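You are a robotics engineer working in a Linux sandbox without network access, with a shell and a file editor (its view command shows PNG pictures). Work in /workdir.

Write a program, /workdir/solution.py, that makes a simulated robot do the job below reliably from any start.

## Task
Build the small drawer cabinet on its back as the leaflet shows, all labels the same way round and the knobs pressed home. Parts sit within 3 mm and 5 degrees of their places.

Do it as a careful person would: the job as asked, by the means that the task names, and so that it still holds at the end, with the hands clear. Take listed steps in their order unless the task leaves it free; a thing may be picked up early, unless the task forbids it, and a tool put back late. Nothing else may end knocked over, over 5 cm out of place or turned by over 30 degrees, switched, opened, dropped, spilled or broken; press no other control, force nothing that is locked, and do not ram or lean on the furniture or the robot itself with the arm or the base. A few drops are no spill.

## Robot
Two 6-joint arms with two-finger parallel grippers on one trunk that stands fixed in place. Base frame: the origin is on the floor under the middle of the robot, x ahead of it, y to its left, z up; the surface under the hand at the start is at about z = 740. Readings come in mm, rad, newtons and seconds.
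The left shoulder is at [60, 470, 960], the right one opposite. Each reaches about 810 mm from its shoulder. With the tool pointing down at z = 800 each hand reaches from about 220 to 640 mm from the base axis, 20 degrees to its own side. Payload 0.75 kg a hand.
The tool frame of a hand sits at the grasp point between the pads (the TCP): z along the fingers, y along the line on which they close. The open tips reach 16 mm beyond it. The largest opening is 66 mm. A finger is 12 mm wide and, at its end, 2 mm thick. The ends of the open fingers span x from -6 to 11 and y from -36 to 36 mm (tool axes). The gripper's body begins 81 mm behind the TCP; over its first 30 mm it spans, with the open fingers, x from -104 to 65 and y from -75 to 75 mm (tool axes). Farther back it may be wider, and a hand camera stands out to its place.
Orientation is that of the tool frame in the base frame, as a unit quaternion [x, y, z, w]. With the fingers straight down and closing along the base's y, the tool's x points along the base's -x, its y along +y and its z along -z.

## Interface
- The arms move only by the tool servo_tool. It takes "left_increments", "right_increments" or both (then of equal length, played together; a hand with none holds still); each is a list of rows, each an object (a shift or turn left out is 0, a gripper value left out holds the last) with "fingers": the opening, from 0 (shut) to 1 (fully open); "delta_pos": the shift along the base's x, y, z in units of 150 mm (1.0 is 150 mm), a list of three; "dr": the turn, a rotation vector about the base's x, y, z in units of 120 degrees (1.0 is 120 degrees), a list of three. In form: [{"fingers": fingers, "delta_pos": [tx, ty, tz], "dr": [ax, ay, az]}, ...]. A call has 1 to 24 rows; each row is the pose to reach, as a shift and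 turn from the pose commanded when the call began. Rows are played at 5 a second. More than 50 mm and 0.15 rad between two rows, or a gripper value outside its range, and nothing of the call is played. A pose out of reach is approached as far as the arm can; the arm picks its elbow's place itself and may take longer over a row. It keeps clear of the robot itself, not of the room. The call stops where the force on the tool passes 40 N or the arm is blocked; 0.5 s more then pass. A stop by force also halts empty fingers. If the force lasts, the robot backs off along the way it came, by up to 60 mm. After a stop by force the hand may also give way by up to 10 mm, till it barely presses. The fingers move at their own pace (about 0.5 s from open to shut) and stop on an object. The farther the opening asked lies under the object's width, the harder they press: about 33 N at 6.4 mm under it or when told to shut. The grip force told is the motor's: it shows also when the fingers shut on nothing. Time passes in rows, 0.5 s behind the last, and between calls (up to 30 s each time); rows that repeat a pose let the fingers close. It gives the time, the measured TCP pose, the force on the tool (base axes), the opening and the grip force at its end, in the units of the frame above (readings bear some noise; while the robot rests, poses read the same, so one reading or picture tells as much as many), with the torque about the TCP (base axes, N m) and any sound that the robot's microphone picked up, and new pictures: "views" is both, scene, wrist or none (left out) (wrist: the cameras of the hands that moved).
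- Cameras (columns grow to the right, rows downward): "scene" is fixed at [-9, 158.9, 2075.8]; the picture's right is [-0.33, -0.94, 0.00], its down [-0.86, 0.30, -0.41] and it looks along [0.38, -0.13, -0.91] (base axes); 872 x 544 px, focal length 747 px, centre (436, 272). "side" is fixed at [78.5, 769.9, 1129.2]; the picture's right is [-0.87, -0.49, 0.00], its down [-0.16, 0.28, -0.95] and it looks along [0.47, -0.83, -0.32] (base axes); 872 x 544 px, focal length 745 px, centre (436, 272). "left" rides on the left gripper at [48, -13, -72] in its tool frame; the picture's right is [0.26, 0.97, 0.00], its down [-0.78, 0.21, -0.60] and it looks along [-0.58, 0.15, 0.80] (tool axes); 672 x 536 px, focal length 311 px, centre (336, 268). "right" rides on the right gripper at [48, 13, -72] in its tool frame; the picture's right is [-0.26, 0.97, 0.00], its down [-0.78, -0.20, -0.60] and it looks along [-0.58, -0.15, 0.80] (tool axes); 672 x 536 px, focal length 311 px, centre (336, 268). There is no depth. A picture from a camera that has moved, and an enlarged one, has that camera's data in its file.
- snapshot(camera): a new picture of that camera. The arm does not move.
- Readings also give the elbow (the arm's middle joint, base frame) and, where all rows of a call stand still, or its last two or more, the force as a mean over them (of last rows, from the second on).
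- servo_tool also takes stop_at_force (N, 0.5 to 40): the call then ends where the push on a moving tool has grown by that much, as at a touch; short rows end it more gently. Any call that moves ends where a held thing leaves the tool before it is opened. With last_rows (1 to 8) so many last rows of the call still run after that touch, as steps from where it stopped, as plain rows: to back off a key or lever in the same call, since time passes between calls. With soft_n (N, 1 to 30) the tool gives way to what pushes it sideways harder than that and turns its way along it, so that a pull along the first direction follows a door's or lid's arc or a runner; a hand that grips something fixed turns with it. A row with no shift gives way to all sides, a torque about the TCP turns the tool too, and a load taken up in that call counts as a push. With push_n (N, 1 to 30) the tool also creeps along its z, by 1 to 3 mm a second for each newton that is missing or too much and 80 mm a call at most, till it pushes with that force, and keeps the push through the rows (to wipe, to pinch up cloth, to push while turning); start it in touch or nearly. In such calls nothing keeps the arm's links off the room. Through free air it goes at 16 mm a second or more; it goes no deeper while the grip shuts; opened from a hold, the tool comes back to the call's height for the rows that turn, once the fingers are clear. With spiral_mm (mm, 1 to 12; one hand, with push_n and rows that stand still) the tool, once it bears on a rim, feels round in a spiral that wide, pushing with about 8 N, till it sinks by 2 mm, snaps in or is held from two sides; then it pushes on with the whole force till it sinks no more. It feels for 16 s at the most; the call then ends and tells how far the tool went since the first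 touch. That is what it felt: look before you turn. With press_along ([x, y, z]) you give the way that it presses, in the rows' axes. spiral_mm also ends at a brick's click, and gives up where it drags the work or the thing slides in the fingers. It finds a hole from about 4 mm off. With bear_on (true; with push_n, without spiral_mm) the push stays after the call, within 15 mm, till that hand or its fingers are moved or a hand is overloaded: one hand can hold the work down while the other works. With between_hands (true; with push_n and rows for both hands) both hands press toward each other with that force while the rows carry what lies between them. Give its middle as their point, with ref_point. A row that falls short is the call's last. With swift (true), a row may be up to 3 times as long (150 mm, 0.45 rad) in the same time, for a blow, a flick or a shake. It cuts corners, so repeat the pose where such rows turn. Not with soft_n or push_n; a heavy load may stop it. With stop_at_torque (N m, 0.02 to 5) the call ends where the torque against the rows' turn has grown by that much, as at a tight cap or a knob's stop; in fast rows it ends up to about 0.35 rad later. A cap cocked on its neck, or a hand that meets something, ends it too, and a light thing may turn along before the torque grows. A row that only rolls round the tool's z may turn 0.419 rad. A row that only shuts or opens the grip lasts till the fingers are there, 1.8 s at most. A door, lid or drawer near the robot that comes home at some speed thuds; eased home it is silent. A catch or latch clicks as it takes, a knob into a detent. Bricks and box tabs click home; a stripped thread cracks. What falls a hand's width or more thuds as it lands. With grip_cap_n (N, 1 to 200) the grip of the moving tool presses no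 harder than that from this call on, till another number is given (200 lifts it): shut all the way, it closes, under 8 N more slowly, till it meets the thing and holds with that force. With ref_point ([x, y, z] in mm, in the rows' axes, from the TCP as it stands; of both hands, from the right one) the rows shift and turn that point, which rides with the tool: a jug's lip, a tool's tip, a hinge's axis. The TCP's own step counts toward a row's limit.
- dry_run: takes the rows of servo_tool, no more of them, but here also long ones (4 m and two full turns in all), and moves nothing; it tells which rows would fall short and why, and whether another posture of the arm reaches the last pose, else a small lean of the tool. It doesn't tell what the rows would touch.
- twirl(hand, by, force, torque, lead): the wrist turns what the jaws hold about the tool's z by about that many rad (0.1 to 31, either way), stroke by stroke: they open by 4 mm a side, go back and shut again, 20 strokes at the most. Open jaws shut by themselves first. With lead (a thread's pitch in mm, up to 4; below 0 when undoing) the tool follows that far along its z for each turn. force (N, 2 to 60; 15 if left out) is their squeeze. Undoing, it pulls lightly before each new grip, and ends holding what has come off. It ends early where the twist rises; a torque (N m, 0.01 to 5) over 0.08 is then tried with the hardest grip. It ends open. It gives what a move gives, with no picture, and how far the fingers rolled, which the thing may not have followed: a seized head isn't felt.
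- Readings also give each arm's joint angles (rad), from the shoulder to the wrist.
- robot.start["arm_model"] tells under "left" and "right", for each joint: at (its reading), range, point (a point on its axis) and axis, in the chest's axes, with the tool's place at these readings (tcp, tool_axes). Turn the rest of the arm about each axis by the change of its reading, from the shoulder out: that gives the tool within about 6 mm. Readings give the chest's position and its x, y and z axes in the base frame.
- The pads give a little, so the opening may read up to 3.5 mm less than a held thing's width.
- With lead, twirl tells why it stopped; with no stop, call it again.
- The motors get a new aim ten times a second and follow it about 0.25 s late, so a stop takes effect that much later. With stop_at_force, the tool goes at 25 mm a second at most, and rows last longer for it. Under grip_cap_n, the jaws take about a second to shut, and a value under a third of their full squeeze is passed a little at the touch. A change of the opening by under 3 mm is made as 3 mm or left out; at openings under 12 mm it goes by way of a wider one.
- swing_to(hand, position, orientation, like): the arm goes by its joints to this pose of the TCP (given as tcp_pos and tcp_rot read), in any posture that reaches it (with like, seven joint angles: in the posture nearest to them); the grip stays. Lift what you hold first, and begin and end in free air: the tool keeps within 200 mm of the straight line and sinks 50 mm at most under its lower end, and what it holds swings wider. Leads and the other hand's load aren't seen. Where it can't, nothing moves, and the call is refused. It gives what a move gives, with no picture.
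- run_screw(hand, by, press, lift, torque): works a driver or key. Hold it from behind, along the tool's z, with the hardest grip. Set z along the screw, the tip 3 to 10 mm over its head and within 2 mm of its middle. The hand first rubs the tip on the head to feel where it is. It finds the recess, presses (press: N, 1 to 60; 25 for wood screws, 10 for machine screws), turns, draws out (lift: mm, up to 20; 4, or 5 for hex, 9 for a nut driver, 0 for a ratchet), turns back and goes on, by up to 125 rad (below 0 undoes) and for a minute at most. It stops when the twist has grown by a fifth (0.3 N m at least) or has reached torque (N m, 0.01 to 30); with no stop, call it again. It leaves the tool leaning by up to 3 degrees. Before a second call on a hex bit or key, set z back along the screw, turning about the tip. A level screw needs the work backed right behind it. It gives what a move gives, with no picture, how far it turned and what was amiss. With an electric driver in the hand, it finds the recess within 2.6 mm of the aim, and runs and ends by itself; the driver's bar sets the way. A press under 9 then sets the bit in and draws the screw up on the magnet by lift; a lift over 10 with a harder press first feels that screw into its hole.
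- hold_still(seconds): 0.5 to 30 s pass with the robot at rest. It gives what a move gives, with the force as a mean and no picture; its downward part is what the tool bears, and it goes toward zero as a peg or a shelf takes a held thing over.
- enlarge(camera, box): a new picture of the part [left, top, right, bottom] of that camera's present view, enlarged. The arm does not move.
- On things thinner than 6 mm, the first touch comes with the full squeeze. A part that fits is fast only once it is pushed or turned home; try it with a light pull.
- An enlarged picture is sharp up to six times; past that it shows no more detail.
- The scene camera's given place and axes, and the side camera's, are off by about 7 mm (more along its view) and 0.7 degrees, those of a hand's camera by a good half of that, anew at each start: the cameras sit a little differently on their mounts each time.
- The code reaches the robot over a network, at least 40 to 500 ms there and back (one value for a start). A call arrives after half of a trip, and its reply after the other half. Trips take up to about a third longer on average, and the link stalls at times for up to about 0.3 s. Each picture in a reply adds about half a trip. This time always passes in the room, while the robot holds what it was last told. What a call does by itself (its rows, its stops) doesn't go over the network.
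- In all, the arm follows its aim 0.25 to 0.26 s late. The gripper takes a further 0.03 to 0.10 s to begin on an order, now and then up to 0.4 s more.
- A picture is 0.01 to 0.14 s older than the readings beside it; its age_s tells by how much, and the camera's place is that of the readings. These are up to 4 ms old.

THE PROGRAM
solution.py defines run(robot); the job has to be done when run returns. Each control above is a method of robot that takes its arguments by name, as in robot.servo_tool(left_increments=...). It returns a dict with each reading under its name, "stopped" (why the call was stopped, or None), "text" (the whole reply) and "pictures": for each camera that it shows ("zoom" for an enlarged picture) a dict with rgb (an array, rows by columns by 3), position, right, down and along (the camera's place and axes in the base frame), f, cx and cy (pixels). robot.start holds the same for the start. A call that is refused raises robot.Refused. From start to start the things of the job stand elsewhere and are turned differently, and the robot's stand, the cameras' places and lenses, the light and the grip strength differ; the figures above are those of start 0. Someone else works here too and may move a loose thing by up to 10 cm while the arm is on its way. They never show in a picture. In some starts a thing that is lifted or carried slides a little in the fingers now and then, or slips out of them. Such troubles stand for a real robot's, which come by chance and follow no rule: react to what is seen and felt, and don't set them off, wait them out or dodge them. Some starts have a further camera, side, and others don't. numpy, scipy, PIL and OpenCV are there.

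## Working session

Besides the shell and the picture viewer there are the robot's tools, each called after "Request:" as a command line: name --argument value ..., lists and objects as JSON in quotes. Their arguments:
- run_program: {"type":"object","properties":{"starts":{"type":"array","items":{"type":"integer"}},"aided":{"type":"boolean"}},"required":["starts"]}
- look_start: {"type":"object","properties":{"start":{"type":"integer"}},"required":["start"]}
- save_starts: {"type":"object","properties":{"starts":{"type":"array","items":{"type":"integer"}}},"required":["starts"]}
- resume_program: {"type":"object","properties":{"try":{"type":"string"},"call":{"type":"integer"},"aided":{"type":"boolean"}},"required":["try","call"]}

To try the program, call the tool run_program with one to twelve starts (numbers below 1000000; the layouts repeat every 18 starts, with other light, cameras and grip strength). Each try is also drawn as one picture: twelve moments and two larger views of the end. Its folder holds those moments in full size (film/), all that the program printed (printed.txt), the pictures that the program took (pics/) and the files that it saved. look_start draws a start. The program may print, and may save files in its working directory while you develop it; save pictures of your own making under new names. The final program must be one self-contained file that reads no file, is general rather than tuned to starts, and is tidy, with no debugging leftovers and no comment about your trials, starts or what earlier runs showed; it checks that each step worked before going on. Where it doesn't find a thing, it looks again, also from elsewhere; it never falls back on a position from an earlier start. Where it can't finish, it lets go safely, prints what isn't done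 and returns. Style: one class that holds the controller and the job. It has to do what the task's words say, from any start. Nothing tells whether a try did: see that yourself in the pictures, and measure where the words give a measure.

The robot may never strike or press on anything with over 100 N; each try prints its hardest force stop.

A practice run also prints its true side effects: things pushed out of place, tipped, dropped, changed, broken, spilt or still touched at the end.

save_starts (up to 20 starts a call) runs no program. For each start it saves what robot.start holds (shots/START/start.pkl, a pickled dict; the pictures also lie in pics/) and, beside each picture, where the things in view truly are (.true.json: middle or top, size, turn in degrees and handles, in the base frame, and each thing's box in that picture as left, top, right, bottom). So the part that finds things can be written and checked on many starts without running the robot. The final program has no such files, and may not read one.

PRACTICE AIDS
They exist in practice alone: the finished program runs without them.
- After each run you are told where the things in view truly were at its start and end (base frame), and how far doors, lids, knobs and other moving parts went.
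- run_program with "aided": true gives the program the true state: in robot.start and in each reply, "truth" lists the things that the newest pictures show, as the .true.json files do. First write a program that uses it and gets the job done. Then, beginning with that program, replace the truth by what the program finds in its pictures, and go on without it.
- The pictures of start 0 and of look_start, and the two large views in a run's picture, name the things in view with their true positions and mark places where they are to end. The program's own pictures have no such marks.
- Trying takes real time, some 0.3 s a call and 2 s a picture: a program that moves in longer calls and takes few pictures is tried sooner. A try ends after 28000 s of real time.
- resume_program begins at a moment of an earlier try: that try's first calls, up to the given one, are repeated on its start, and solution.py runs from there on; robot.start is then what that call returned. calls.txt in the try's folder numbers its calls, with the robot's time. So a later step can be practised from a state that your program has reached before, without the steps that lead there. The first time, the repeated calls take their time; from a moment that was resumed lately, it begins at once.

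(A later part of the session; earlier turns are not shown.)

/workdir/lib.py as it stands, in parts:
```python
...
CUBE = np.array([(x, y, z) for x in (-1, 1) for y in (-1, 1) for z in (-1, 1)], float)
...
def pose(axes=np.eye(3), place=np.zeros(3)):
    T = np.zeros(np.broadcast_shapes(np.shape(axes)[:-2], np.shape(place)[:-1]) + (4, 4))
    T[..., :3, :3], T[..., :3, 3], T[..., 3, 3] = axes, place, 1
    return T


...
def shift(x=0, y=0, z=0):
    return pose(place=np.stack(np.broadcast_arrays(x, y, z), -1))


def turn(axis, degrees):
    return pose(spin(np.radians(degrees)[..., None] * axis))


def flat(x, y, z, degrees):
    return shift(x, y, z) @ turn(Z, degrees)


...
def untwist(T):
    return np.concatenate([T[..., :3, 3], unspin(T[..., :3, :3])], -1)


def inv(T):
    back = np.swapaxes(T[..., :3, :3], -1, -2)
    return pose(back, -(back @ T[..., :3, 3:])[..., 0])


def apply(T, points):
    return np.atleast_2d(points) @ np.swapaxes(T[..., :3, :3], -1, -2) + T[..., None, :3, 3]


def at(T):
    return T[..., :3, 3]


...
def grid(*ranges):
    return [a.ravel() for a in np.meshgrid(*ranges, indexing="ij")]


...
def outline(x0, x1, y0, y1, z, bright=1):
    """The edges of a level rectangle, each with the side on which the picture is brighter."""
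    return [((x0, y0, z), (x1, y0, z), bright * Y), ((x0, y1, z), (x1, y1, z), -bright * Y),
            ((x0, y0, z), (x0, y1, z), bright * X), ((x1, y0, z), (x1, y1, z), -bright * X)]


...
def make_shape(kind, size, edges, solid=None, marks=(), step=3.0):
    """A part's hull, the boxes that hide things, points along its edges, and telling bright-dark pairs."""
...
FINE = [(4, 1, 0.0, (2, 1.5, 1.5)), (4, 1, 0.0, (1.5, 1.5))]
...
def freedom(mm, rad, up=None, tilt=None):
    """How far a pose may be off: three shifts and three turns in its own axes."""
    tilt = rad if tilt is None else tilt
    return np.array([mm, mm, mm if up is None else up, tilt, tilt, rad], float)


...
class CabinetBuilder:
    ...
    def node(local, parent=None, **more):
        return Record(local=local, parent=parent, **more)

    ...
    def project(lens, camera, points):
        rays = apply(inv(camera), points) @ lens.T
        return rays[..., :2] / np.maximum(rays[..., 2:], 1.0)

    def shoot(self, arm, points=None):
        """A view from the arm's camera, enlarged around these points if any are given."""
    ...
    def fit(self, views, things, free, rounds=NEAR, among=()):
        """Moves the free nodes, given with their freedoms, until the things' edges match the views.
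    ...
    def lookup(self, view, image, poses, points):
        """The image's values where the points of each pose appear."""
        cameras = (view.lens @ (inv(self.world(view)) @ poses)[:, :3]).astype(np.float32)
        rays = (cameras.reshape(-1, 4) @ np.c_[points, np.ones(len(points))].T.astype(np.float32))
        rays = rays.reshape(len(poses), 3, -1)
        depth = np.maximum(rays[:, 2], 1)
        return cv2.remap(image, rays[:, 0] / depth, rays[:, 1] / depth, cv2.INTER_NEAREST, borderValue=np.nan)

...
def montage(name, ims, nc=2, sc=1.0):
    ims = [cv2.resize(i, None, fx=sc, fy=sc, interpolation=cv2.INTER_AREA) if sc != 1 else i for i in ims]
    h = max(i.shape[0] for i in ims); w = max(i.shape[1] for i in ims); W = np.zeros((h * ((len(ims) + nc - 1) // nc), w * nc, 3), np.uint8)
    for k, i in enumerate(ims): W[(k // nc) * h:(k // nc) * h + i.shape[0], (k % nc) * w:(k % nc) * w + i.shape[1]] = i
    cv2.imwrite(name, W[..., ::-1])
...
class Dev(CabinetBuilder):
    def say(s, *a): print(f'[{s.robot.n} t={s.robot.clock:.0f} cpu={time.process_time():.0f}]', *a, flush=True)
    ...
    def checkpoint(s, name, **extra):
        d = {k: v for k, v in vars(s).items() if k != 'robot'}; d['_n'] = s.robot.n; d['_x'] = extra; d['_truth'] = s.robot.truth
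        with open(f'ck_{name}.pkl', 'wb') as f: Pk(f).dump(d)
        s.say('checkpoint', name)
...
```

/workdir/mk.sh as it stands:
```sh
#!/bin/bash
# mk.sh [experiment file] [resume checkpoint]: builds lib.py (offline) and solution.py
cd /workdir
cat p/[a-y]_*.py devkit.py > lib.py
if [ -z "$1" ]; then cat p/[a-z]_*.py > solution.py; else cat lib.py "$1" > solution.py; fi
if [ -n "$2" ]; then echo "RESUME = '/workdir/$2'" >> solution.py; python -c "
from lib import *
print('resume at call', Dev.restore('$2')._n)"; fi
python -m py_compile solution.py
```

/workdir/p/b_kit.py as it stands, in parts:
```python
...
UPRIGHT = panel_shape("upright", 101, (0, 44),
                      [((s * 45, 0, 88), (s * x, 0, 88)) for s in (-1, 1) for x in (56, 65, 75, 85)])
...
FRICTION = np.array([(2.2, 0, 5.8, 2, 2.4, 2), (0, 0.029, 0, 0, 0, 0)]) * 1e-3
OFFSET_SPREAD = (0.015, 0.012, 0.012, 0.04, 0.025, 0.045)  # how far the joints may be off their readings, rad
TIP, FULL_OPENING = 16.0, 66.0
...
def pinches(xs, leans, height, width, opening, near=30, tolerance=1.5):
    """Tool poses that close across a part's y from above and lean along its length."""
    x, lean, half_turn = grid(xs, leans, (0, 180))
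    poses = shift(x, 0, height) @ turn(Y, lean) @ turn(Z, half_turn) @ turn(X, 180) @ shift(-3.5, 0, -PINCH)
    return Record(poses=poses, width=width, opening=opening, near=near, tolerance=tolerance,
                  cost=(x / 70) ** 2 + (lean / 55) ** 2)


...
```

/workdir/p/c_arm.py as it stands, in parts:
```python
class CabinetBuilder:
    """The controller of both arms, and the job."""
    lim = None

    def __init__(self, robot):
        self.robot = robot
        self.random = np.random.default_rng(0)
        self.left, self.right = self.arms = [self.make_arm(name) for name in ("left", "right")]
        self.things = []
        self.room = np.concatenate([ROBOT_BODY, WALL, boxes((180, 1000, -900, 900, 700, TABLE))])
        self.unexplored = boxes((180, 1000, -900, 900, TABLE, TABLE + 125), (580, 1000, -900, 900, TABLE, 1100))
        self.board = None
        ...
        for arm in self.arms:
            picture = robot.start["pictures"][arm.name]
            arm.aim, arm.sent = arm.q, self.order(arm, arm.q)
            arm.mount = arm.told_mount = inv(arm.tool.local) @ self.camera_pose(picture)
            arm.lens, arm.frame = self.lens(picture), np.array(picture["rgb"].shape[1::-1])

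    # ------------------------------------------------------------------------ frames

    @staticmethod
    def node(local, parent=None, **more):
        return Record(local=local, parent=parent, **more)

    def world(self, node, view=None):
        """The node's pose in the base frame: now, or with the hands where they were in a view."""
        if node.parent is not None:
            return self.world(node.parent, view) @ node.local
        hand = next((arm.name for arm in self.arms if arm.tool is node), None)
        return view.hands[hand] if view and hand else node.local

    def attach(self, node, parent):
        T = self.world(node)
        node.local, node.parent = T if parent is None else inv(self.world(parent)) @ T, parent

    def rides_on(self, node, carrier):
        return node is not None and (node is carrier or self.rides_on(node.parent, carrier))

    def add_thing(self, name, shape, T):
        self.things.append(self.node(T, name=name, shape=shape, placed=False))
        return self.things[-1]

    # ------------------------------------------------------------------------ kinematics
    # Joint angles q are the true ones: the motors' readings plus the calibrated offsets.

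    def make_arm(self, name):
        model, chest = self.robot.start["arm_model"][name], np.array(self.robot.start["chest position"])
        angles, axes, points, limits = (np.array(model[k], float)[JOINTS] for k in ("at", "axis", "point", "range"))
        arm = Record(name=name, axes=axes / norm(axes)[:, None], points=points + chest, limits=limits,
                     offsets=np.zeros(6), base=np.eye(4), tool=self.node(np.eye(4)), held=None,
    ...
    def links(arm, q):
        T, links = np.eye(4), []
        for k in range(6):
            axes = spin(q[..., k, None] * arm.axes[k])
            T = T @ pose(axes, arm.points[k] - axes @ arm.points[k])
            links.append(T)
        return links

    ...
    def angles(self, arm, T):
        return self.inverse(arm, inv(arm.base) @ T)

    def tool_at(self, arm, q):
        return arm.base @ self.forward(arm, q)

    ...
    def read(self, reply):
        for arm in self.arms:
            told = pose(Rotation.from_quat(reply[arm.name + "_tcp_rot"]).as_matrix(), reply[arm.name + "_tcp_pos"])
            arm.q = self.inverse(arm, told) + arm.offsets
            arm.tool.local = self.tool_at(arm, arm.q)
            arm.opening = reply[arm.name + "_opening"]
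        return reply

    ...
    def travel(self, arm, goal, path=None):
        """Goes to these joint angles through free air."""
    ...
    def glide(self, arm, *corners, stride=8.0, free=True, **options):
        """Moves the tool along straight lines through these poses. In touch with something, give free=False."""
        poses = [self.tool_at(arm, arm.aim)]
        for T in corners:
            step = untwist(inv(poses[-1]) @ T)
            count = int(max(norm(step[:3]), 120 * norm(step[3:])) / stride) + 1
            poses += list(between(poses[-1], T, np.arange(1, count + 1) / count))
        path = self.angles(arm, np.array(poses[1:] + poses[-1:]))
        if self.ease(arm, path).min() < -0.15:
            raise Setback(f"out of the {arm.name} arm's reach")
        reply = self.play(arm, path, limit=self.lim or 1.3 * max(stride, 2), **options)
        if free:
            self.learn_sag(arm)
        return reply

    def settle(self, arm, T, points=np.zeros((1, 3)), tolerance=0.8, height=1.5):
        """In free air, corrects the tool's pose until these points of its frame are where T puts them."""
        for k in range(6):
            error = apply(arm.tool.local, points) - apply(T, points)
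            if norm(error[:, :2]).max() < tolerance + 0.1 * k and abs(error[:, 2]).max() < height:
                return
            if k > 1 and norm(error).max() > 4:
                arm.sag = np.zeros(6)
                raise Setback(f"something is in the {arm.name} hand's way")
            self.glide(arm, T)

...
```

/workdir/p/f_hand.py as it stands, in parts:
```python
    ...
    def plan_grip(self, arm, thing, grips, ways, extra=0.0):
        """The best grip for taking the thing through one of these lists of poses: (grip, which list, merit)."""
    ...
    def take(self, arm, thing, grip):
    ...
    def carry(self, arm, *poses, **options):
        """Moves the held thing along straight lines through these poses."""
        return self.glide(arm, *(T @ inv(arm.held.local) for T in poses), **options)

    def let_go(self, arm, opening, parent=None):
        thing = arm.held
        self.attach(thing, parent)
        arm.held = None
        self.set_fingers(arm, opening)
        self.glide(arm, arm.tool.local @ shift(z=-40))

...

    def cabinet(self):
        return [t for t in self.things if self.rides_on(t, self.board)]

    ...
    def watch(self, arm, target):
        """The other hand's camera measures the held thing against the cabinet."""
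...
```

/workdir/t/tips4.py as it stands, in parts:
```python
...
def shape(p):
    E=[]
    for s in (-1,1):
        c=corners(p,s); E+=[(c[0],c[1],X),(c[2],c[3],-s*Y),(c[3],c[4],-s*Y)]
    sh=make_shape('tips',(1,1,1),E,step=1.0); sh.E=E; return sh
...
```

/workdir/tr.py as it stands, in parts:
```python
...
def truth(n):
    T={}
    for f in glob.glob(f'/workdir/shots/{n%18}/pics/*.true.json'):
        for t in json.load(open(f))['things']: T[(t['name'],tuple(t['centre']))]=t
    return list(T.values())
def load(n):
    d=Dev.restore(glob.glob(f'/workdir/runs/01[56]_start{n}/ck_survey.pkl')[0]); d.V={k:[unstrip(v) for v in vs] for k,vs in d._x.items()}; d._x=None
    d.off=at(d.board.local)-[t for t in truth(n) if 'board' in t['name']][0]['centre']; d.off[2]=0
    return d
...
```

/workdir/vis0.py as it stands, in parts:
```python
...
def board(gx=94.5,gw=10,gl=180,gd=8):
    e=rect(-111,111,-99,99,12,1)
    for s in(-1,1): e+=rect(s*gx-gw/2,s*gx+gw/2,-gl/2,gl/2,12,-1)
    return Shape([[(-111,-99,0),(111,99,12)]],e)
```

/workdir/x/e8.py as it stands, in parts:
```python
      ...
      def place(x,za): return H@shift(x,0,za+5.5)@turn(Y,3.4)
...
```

```bash
cd /workdir && python - <<'EOF'
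import re
s=open('p/b_kit.py').read()
s=s.replace("OFFSET_SPREAD =","STIFFNESS = np.array([43, 265, 227, 10, 37, 10]) * 1e3  # N mm for each rad of lag\nOFFSET_SPREAD =")
open('p/b_kit.py','w').write(s)
s=open('p/c_arm.py').read()
s=s.replace("    lim = None\n","").replace("limit=self.lim or 1.3","limit=1.3")
s=s.replace("    def settle(self","""    def loaded(self, arm, poses, points, forces):
        \"\"\"What to aim at so that the soft arm, held at these poses, presses with these forces at these points.\"\"\"
        q = self.angles(arm, poses)
        torques = [(L[..., :3, :3] @ axis * np.cross(points - apply(L, point)[..., 0, :], forces)).sum(-1)
                   for L, axis, point in zip(arm.base @ np.array(self.links(arm, q)), arm.axes, arm.points)]
        return self.tool_at(arm, q + np.stack(torques, -1) / STIFFNESS)

    def settle(self""")
open('p/c_arm.py','w').write(s)
s=open('p/f_hand.py').read()
a=s.index("    @staticmethod\n    def leaning"); b=s.index("    def cabinet(")
s=s[:a]+'''    @staticmethod
    def leaning(shape, signs, steps, waist=0.0):
        """Poses of a part, counted from its place, that lead with one bottom corner.

        A step begins with how far the part dips toward that corner lengthwise and crosswise (degrees),
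        and the corner's shift outward, lengthwise and crosswise, and upward (mm). The crosswise dip
        turns about the height of the waist.
        """
        (sx, sy), (pitch, roll, x, y, z) = signs, np.transpose(steps)[:5]
        end, flank = shift(sx * shape.size[0] / 2), shift(0, sy * shape.size[1] / 2, waist)
        return shift(sx * x, sy * y, z) @ flank @ turn(X, -sy * roll) @ inv(flank) @ end @ turn(Y, sx * pitch) @ inv(end)

    def press_along(self, arm, place, signs, steps, waist=0.0, stride=2.0):
        """Leads the held part through steps that end with its push outward and downward at that corner (N)."""
        thing = arm.held
        poses = place @ self.leaning(thing.shape, signs, steps, waist)
        corners = apply(poses, np.r_[thing.shape.size[:2] / 2 * signs, waist])[:, 0]
        forces = np.array(steps)[:, 5:] * (*signs, -1) @ place[:3, :3].T
        self.glide(arm, *self.loaded(arm, poses @ inv(thing.local), corners, forces), stride=stride, free=False)
        return apply(inv(place) @ self.world(thing), np.r_[thing.shape.size[:2] / 2 * signs, waist])[0] - apply(inv(place), corners[-1])[0]

'''+s[b:]
open('p/f_hand.py','w').write(s)
EOF
cat > x/e13.py <<'EOF'
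STEPS=np.array([(10,10,-5,-3,100,0,0,0),(10,10,-5,-3,84,0,0,0),(10,10,-.2,-3,84,.7,0,0),(8,10,-1.2,-3,76,.5,0,1),(4,10,-.5,-3,74,.3,0,1),(0,10,0,-3,66,0,0,0),
 (0,10,0,-3,50,0,0,0),(0,10,0,-3,43.4,0,0,0),(0,10,0,0,42.5,0,.8,1),(0,5,0,0,41,0,.8,1),(0,0,0,0,36,0,.3,1)])
SG=[(a,b) for a in (-1,1) for b in (-1,1)]
def experiment(d):
    L,R=d.left,d.right; ims=[]; t=d.panels[4]; rng=np.random.default_rng(0)
    opts=[(sg,f) for sg in SG for f in (90,-90)]
    ways=[d.board.local@flat(0,27,12,f)@d.leaning(UPRIGHT,sg,np.vstack([STEPS,np.zeros(8)]),44) for sg,f in opts]
    grip,w,merit=d.plan_grip(L,t,pinches(range(-35,36,5),range(-35,36,5),88-14,6,22),ways)
    sg,f=opts[w]; home=flat(0,27,12,f); d.say(opts[w],merit,at(grip.pose),grip.pose[:3,2])
    d.take(L,t,grip)
    d.glide(L,shift(z=60)@L.tool.local)
    d.travel(L,d.angles(L,shift(z=12)@ways[w][0]@inv(t.local))); d.carry(L,ways[w][0],stride=3)
    before=t.local; V=d.watch(L,d.board.local@home@shift(z=89)); d.say('in hand',untwist(inv(before)@t.local)*[1,1,1,57,57,57],round(t.match,2))
    d.checkpoint('upheld',sg=sg,home=home)
    for trial in range(5):
        H=d.board.local@home@flat(*rng.normal(size=2)*.8*(trial>0),0,rng.normal()*.3*(trial>0)); P=H@d.leaning(UPRIGHT,sg,STEPS,44)
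        d.carry(L,P[0]); d.carry(L,shift(z=-6)@P[0],stride=3); d.settle(L,shift(z=-6)@P[0]@inv(t.local),height=3)
        out=[]
        for k in range(1,len(STEPS)):
            e=d.press_along(L,H,sg,STEPS[k:k+1],44); out.append((e*(*sg,1)).round(1))
            if trial==0 and k in (2,4,8,10): ims.append(d.shoot(R,apply(H,CUBE*(55,20,15)+95*Z)).rgb)
            if e[2]>5: break
        d.say(at(inv(d.board.local@home)@H).round(1),*out)
        if trial==4: break
        d.carry(L,shift(z=100-at(inv(H)@d.world(t))[2])@d.world(t),stride=5,free=False)
    montage('e2.png',ims,2,1)
    if e[2]<5:
        d.carry(L,H@shift(z=-1),stride=4,free=False); d.say('home',(untwist(inv(H)@d.world(t))*[1,1,1,57,57,57]).round(1))
        d.let_go(L,24,d.board); t.local=home
        d.checkpoint('upright')
EOF
./mk.sh x/e13.py runs/034_start3/ck_panels.pkl
```

```text
resume at call 313
```

Request:
resume_program --try "runs/034_start3" --call 313

```text
start 3: the program ran to its end; ended at 983 s after 88 calls; force stops 0; side effects: none; picture: runs/035_start3/film.png
truly, at the start (base frame, mm): grooved back board middle [396.0, 12.0, 746.0], turned -86.0 degrees; housed side panel middle [429.0, 348.0, 796.0], turned 3.0 degrees; housed side panel middle [437.0, 205.0, 796.0], turned 3.0 degrees; slotted panel middle [435.0, 241.0, 792.0], turned 3.0 degrees; short upright middle [431.0, 312.0, 792.0], turned 3.0 degrees; plain panel middle [427.0, 384.0, 792.0], turned 3.0 degrees; plain panel middle [433.0, 276.0, 792.0], turned 3.0 degrees; plain panel middle [439.0, 169.0, 792.0], turned 3.0 degrees; red drawer box middle [496.0, -295.0, 796.0], turned 0.0 degrees; yellow drawer box middle [356.0, -193.0, 796.0], turned -100.0 degrees; green drawer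 box middle [374.0, -295.0, 796.0], turned 0.0 degrees; blue drawer box middle [513.0, -227.0, 796.0], turned 179.0 degrees; wide drawer box middle [439.0, -411.0, 796.0], turned 137.0 degrees; wooden knob middle [282.0, -195.0, 758.0], turned 90.0 degrees; wooden knob middle [282.0, -245.0, 758.0], turned 90.0 degrees; wooden knob middle [282.0, -295.0, 758.0], turned 90.0 degrees
truly, at the end (base frame, mm): grooved back board middle [347.0, 6.0, 746.0], turned -101.0 degrees; housed side panel middle [365.0, 100.0, 792.0], turned 169.0 degrees; housed side panel middle [329.0, -88.0, 792.0], turned -11.0 degrees; slotted panel middle [373.0, 1.0, 796.0], turned 79.0 degrees; short upright middle [373.0, 1.0, 796.0], turned -11.0 degrees; plain panel middle [427.0, -9.0, 796.0], turned 79.0 degrees; plain panel middle [321.0, 11.0, 796.0], turned 79.0 degrees; plain panel middle [268.0, 21.0, 796.0], turned -101.0 degrees; red drawer box middle [496.0, -295.0, 796.0], turned 0.0 degrees; yellow drawer box middle [356.0, -193.0, 796.0], turned -100.0 degrees; green drawer box middle [374.0, -295.0, 796.0], turned 0.0 degrees; blue drawer box middle [513.0, -227.0, 796.0], turned 179.0 degrees; wide drawer box middle [439.0, -411.0, 796.0], turned 137.0 degrees; wooden knob middle [282.0, -195.0, 758.0], turned 90.0 degrees; wooden knob middle [282.0, -245.0, 758.0], turned 90.0 degrees; wooden knob middle [282.0, -295.0, 758.0], turned 90.0 degrees
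[313 t=793 cpu=1] ((-1, 1), 90) 1.8050697602920835 [-24.53   0.    85.65] [ 0.09 -0.   -1.  ]
[330 t=824 cpu=2] in hand [ 0.1  -0.35  0.03 -0.11  0.17  0.23] 0.92
[330 t=824 cpu=2] checkpoint upheld
[346 t=850 cpu=2] [0. 0. 0.] [ 0.3 -0.9  0.9] [ 0.8 -1.6  1.1] [ 0.7 -0.1  0.7] [ 0.4 -1.   3.4] [ 0.6 -0.4 -0.8] [ 0.2 -1.4  0.3] [-0.1 -1.4  2.1] [-0.2  0.4 -0.7] [-0.3  2.5 -1.2] [-0.4  1.3 -1.2]
[359 t=881 cpu=2] [ 0.1 -0.4 -0. ] [-0.3  0.5 -1.2] [ 0.9 -1.8  0.2] [ 1.  -0.1  0.4] [ 0.4 -0.2  4. ] [ 0.7  0.4 -0.7] [-0.  -1.1  0.5] [ 0.2 -1.1  0.8] [-0.   1.6 -0.9] [ 0.1  2.9 -1.7] [-0.3  1.7 -1.9]
[372 t=913 cpu=2] [1.  0.8 0. ] [ 0.4 -0.5  0.5] [ 1.6 -2.  -0. ] [ 1.4 -0.3  0.4] [ 1.3 -0.9  3.4] [ 1.1 -0.1 -2. ] [ 0.9  0.1 -0.8] [ 0.6  0.  -0.3] [ 0.8  0.9 -1.5] [ 0.6  1.7 -1.6] [ 0.4  0.8 -1.7]
[385 t=944 cpu=2] [-1.  -0.5  0. ] [0.1 0.  0.6] [-0.3 -1.   0.4] [-0.1  1.2  0.7] [-0.3  0.3  3.3] [0.5 0.6 0. ] [-0.2 -0.1  1.2] [-0.2  0.1  0.6] [ 0.3  2.6 -0.6] [-0.2  4.  -2.2] [ 0.   2.  -1.2]
[398 t=975 cpu=2] [-1.9 -0.2  0. ] [-0.1 -1.  -0.2] [-0.5 -2.4 -0.1] [-0.4  1.3  0.7] [-0.3  0.2  3.7] [-0.3  1.7 -1. ] [-0.5  0.8  0. ] [-1.   0.7  1.3] [-1.1 -0.4  1.6] [-1.3  3.2 -2.5] [-1.2  1.7 -2.2]
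[399 t=978 cpu=2] home [1.  0.4 0.2 0.  0.1 0.2]
[401 t=982 cpu=2] checkpoint upright
```

```bash
cd /workdir
cat tr.py x/survey.py; ls runs/015_start0 t; python - <<'EOF'
import sys; sys.path.insert(0,'/workdir')
from tr import *
r=load(8); print(type(r), [type(x) for x in r] if isinstance(r,tuple) else '')
print(truth(8))
EOF
```

```text
from lib import *
import json
def truth(n):
    T={}
    for f in glob.glob(f'/workdir/shots/{n%18}/pics/*.true.json'):
        for t in json.load(open(f))['things']: T[(t['name'],tuple(t['centre']))]=t
    return list(T.values())
def load(n):
    d=Dev.restore(glob.glob(f'/workdir/runs/01[56]_start{n}/ck_survey.pkl')[0]); d.V={k:[unstrip(v) for v in vs] for k,vs in d._x.items()}; d._x=None
    d.off=at(d.board.local)-[t for t in truth(n) if 'board' in t['name']][0]['centre']; d.off[2]=0
    return d
STARTS=[0,1,2,4,6,8,10,12,13,14,15,17]
def experiment(d):
    d.calibrate()
    V=[]
    for arm,v in d.album:
        old=v.local; v.local=d.tool_at(arm,v.told+arm.offsets)@arm.mount
        q=v.told+arm.offsets; v.screens=grown(np.concatenate([np.delete(d.arm_boxes(arm,q),-4,0),v.screens[len(v.screens)//2:]]),0.5)
        V.append(v)
    d.album=[]
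    r=d.solve_calibration(); d.say('cal',len(d.sightings),abs(r).max(),at(d.board.local))
    R=d.look_round(d.right,[(340,-120),(350,-300),(480,-420),(500,-290),(640,-320),(570,-180)])
    L=d.look_round(d.left,[(470,230)]*3)
    d.checkpoint('survey',cal=[strip(v) for v in V],right=[strip(v) for v in R],left=[strip(v) for v in L])
    montage('survey.png',[v.rgb for v in R+L],3,0.8)
runs/015_start0:
calls.txt
ck_survey.pkl
film
film.png
log.pkl
pics
printed.txt
solution.py
survey.png

t:
fr.py
fr2.py
fr3.py
lag.py
lk.py
log.py
ortho.py
rack.py
reach.py
stiff.py
tips.pkl
tips.py
tips2.py
tips3.py
tips4.py
tipsv.pkl
w1.py
<class 'lib.Dev'> 
[{'name': 'grooved back board', 'centre': [453.0, 4.0, 746.0], 'size': [222.0, 198.0, 12.0], 'yaw': -94.0, 'tilt': 0, 'foot_top_z': [740.0, 752.0], 'box': [155, 36, 400, 285]}, {'name': 'housed side panel', 'centre': [470.0, 347.0, 796.0], 'size': [178.0, 9.0, 96.0], 'yaw': 0.0, 'tilt': 0, 'foot_top_z': [748.0, 844.0], 'box': [511, 224, 618, 355]}, {'name': 'housed side panel', 'centre': [470.0, 203.0, 796.0], 'size': [178.0, 9.0, 96.0], 'yaw': 0.0, 'tilt': 0, 'foot_top_z': [748.0, 844.0], 'box': [390, 186, 497, 354]}, {'name': 'slotted panel', 'centre': [470.0, 239.0, 792.0], 'size': [187.0, 6.0, 88.0], 'yaw': 0.0, 'tilt': 0, 'foot_top_z': [748.0, 836.0], 'box': [416, 193, 528, 357]}, {'name': 'short upright', 'centre': [470.0, 311.0, 792.0], 'size': [101.0, 6.0, 88.0], 'yaw': 0.0, 'tilt': 0, 'foot_top_z': [748.0, 836.0], 'box': [499, 267, 544, 330]}, {'name': 'plain panel', 'centre': [470.0, 383.0, 792.0], 'size': [187.0, 6.0, 88.0], 'yaw': 0.0, 'tilt': 0, 'foot_top_z': [748.0, 836.0], 'box': [526, 229, 640, 366]}, {'name': 'plain panel', 'centre': [470.0, 275.0, 792.0], 'size': [187.0, 6.0, 88.0], 'yaw': 0.0, 'tilt': 0, 'foot_top_z':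 [748.0, 836.0], 'box': [439, 203, 558, 362]}, {'name': 'plain panel', 'centre': [470.0, 167.0, 792.0], 'size': [187.0, 6.0, 88.0], 'yaw': 0.0, 'tilt': 0, 'foot_top_z': [748.0, 836.0], 'box': [361, 172, 461, 345]}, {'name': 'red drawer box', 'centre': [546.0, -295.0, 796.0], 'size': [87.0, 47.0, 88.0], 'yaw': 0.0, 'tilt': 0, 'foot_top_z': [752.0, 840.0]}, {'name': 'yellow drawer box', 'centre': [384.0, -122.0, 775.0], 'size': [87.0, 47.0, 88.0], 'yaw': -140.0, 'tilt': 90, 'foot_top_z': [752.0, 799.0], 'box': [20, 0, 213, 154]}, {'name': 'green drawer box', 'centre': [424.0, -295.0, 796.0], 'size': [87.0, 47.0, 88.0], 'yaw': 0.0, 'tilt': 0, 'foot_top_z': [752.0, 840.0]}, {'name': 'blue drawer box', 'centre': [546.0, -210.0, 796.0], 'size': [87.0, 47.0, 88.0], 'yaw': 0.0, 'tilt': 0, 'foot_top_z': [752.0, 840.0], 'box': [0, 160, 75, 202]}, {'name': 'wide drawer box', 'centre': [466.0, -408.0, 796.0], 'size': [181.0, 47.0, 88.0], 'yaw': -144.0, 'tilt': 0, 'foot_top_z': [752.0, 840.0]}, {'name': 'wooden knob', 'centre': [611.0, -135.0, 748.0], 'size': [18.0, 18.0, 24.0], 'yaw': 9.0, 'tilt': 73, 'foot_top_z': [736.0, 760.0]}, {'name': 'wooden knob', 'centre': [295.0, -173.0, 749.0], 'size': [18.0, 18.0, 24.0], 'yaw': 167.0, 'tilt': 90, 'foot_top_z': [736.0, 761.0]}, {'name': 'wooden knob', 'centre': [332.0, -295.0, 758.0], 'size': [18.0, 18.0, 24.0], 'yaw': 90.0, 'tilt': 0, 'foot_top_z': [746.0, 770.0]}]
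```

```bash
cd /workdir && python - <<'EOF'
import sys; sys.path.insert(0,'/workdir')
from tr import *
for n in range(18):
    print(n,'; '.join(f"{t['name'].split()[0]} {t['centre'][0]:.0f},{t['centre'][1]:.0f},{t['centre'][2]:.0f} y{t['yaw']:.0f}"+(f" T{t['tilt']}" if t['tilt'] else '') for t in truth(n) if any(k in t['name'] for k in ('drawer','knob','board'))))
EOF
```

```text
0 grooved 500,-9,746 y-81; red 551,-303,796 y-1; yellow 431,-216,796 y179; green 429,-301,796 y-1; blue 553,-218,796 y-1; wide 540,-413,796 y173; wooden 328,-68,748 y19 T73; wooden 338,-250,758 y89; wooden 337,-300,758 y89
1 grooved 434,-117,746 y-1; red 493,-405,796 y-4; yellow 378,-311,796 y176; green 372,-396,796 y-4; blue 509,-315,796 y80; wide 426,-485,796 y-4; wooden 287,-289,758 y86; wooden 284,-339,758 y86; wooden 280,-389,758 y86
2 grooved 475,-61,746 y-93; red 635,-341,792 y-159 T11; yellow 424,-260,796 y-180; green 424,-345,796 y0; blue 546,-260,796 y0; wide 485,-430,796 y0; wooden 302,-236,752 y161 T114; wooden 332,-295,758 y90; wooden 332,-345,758 y90
3 grooved 396,12,746 y-86; red 496,-295,796 y0; yellow 356,-193,796 y-100; green 374,-295,796 y0; blue 513,-227,796 y179; wide 439,-411,796 y137; wooden 282,-195,758 y90; wooden 282,-245,758 y90; wooden 282,-295,758 y90
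4 grooved 458,-2,746 y-80; red 649,-315,791 y23 T9; yellow 377,-175,796 y-5; green 409,-270,796 y-103; blue 550,-213,796 y-2; wide 528,-402,796 y-103; wooden 301,-187,748 y-171 T74; wooden 335,-240,758 y88; wooden 333,-290,758 y88
5 grooved 421,-13,746 y-90; red 496,-295,796 y0; yellow 374,-210,796 y180; green 340,-293,796 y-82; blue 496,-210,796 y0; wide 435,-380,796 y0; wooden 370,-161,753 y76 T115; wooden 291,-123,748 y65 T73; wooden 282,-295,758 y90
6 grooved 456,1,746 y-3; red 636,-191,784 y-91; yellow 426,-181,796 y34; green 443,-310,796 y-166; blue 546,-210,796 y0; wide 579,-396,796 y-176; wooden 332,-195,758 y90; wooden 332,-245,758 y90; wooden 332,-295,758 y90
7 grooved 472,8,746 y-91; red 578,-304,796 y16; yellow 405,-208,796 y-104; green 395,-354,796 y-80; blue 546,-210,796 y0; wide 540,-399,796 y-16; wooden 332,-195,758 y90; wooden 326,-72,748 y-141 T73; wooden 332,-295,758 y90
8 grooved 453,4,746 y-94; red 546,-295,796 y0; yellow 384,-122,775 y-140 T90; green 424,-295,796 y0; blue 546,-210,796 y0; wide 466,-408,796 y-144; wooden 611,-135,748 y9 T73; wooden 295,-173,749 y167 T90; wooden 332,-295,758 y90
9 grooved 513,-6,746 y92; red 635,-284,792 y-18 T11; yellow 398,-170,796 y1; green 407,-397,796 y31; blue 546,-210,796 y0; wide 562,-398,796 y-8; wooden 332,-195,758 y90; wooden 332,-245,758 y90; wooden 332,-295,758 y90
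10 grooved 506,-30,746 y-90; red 596,-360,796 y-2; yellow 521,-176,771 y153 T83; green 474,-356,796 y-2; blue 599,-275,796 y-2; wide 531,-443,796 y-2; wooden 386,-252,758 y88; wooden 384,-302,758 y88; wooden 382,-352,758 y88
11 grooved 509,6,746 y-84; red 593,-309,796 y-6; yellow 481,-212,796 y174; green 472,-296,796 y-6; blue 602,-224,796 y-6; wide 524,-387,796 y-6; wooden 391,-187,758 y84; wooden 386,-237,758 y84; wooden 380,-287,758 y84
12 grooved 526,-68,746 y-90; red 708,-381,784 y-107; yellow 493,-220,796 y73; green 493,-345,796 y-106; blue 604,-267,796 y0; wide 544,-438,796 y0; wooden 389,-254,758 y90; wooden 390,-304,758 y90; wooden 390,-354,758 y90
13 grooved 532,3,746 y8; red 665,-344,763 y-88 T89; yellow 378,-95,763 y-180 T90; green 424,-295,796 y0; blue 545,-248,796 y17; wide 485,-380,796 y0; wooden 332,-195,758 y90; wooden 332,-245,758 y90; wooden 332,-295,758 y90
14 grooved 521,-64,746 y84; red 691,-333,763 y134 T90; yellow 427,-266,796 y-178; green 430,-351,796 y2; blue 560,-273,796 y108; wide 473,-437,796 y15; wooden 334,-254,758 y92; wooden 336,-304,758 y92; wooden 338,-354,758 y92
15 grooved 490,3,746 y-5; red 546,-295,796 y0; yellow 436,-195,796 y68; green 424,-295,796 y0; blue 546,-210,796 y0; wide 503,-409,796 y161; wooden 332,-195,758 y90; wooden 301,-303,753 y175 T114; wooden 332,-295,758 y90
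16 grooved 466,-13,746 y108; red 581,-311,792 y-179 T13; yellow 374,-210,796 y180; green 431,-297,796 y-44; blue 496,-210,796 y0; wide 435,-380,796 y0; wooden 282,-195,758 y90; wooden 282,-245,758 y90; wooden 282,-295,758 y90
17 grooved 447,-16,746 y-89; red 656,-313,790 y-172 T10; yellow 437,-210,796 y175; green 430,-294,796 y-5; blue 559,-219,796 y-5; wide 484,-384,796 y-5; wooden 347,-187,758 y85; wooden 343,-237,758 y85; wooden 339,-287,758 y85
```

View /workdir/runs/015_start8/survey.png

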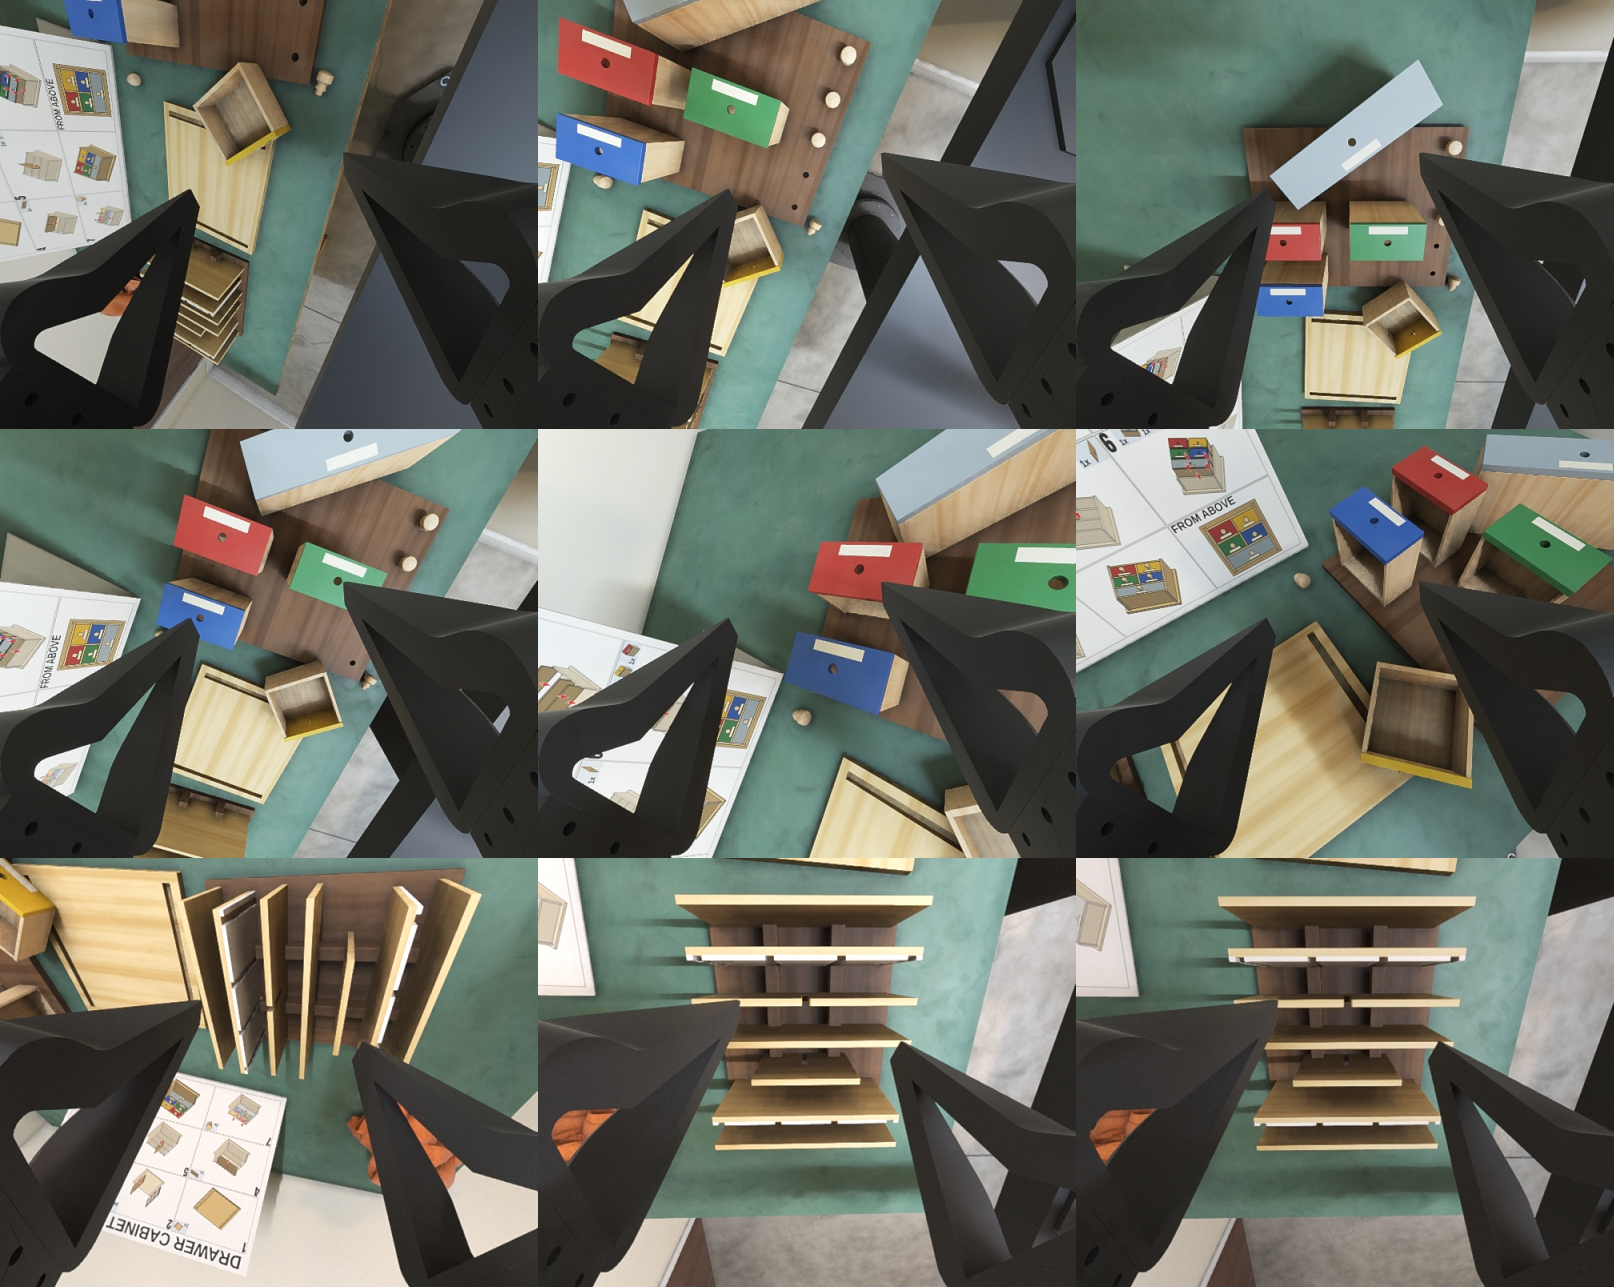

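```bash
cd /workdir && cat > t/dr0.py <<'EOF'
import sys; sys.path.insert(0,'/workdir')
from tr import *
d=load(8); d.things=[]
def shape(L):
    a=L/2
    return make_shape('d',(L,47,88),outline(-a,a,-23.5,23.5,88,0)+outline(-a,a,-23.5,23.5,82,0))
ims=[]
V=d.V['right']
for name,L,T,vs in (('blue',87,flat(546,-210,752,0),(1,3,4,5)),('green',87,flat(424,-295,752,0),(1,2,5)),('wide',181,flat(466,-408,752,-144),(2,3))):
    t=d.node(shift(*d.off)@T,shape=shape(L)); d.fit(V,[t],[(t,freedom(4,.03))]); print(name,t.match,at(t.local)-d.off)
    for k in vs:
        v=V[k]; u=d.node(t.local,shape=t.shape); d.fit([v],[u],[(u,freedom(1,.005))],FINE)
        px=d.project(v.lens,v.local,apply(u.local@u.shape.hull,CUBE)); c=np.clip(px.mean(0),100,v.rgb.shape[1::-1]-np.array(100)).astype(int)
        im=cv2.resize(v.rgb,None,fx=3,fy=3,interpolation=cv2.INTER_CUBIC)
        for i in range(8):
            for j in range(i):
                if abs(CUBE[i]-CUBE[j]).sum()==2 and (CUBE[i,2]<0 or CUBE[j,2]<0): cv2.line(im,tuple(((px[i]+.5)*3).astype(int)),tuple(((px[j]+.5)*3).astype(int)),(255,0,255),1)
        ims.append(im[3*(c[1]-100):3*(c[1]+100),3*(c[0]-100):3*(c[0]+100)])
        if k in (1,2):
            x,y=grid(np.arange(-50,50,.2),np.arange(-25,25,.2)); o=d.lookup(v,v.smooth[...,0]+v.smooth[...,1]+v.smooth[...,2],u.local[None],np.c_[x,y,0*x+88][:30000]) if 0 else None
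            p=d.project(v.lens,v.local,apply(u.local,np.c_[x,y,0*x+88])).reshape(500,250,2).astype(np.float32)
            o=cv2.remap(v.rgb,p,None,cv2.INTER_LINEAR).astype(float).sum(2); m=o>(np.median(o)+o.max())/2; m[:40]=m[-40:]=0; m[:,:12]=m[:,-12:]=0
            xs=np.nonzero(m.sum(1)>15)[0]; ys=np.nonzero(m.sum(0)>60)[0]; print('label',xs[[0,-1]]*.2-50,ys[[0,-1]]*.2-25)
montage('/workdir/v/a.png',ims,3,0.9)
EOF
python t/dr0.py
```

```text
blue 0.8426791277258567 [ 547.28 -210.61  750.7 ]Traceback (most recent call last):
  File "/workdir/t/dr0.py", line 17, in <module>
    if abs(CUBE[i]-CUBE[j]).sum()==2 and (CUBE[i,2]<0 or CUBE[j,2]<0): cv2.line(im,tuple(((px[i]+.5)*3).astype(int)),tuple(((px[j]+.5)*3).astype(int)),(255,0,255),1)
                                                                                           ~~^^^
IndexError: index 1 is out of bounds for axis 0 with size 1
```

View /workdir/v/a.png

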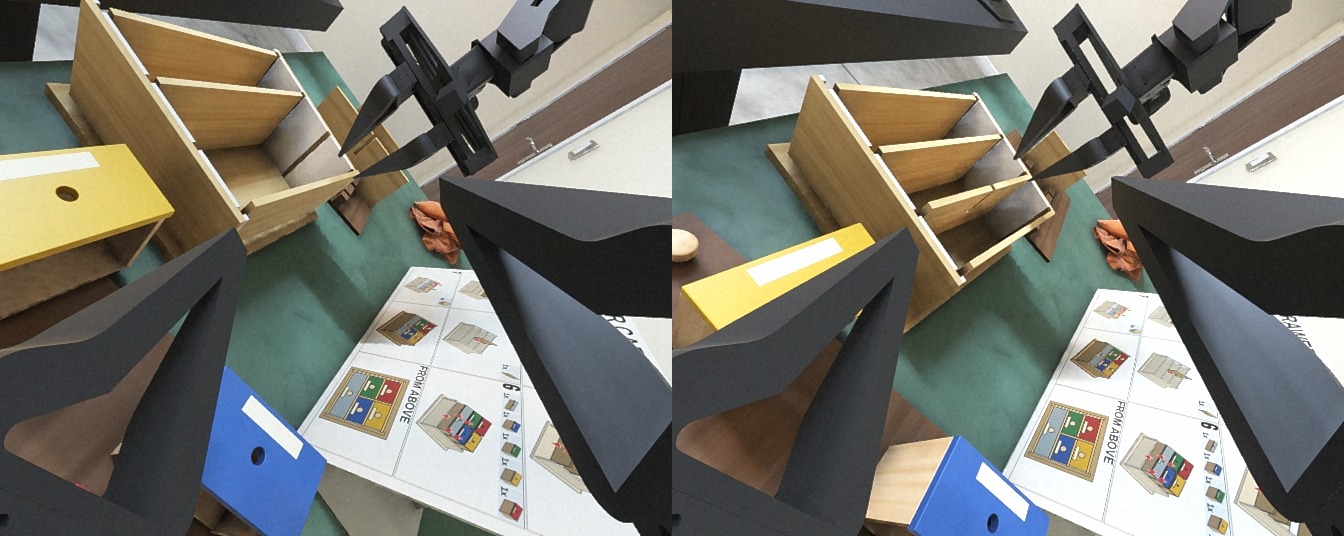

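```bash
cd /workdir && sed -i 's/apply(u.local@u.shape.hull,CUBE))/apply(u.local@u.shape.hull[0],CUBE))/' t/dr0.py && python t/dr0.py
```

```text
blue 0.8426791277258567 [ 547.28 -210.61  750.7 ]
label [-21.8  22.6] [-20.6 -11.4]
green 0.9972451790633609 [ 426.43 -296.28  751.03]
label [-21.6  22.4] [-20.6 -11.4]
label [-22.4  22. ] [-21.  -11.2]
wide 0.9364599092284418 [ 468.62 -408.15  751.11]
label [-22.  22.] [-20.6 -11.4]
```

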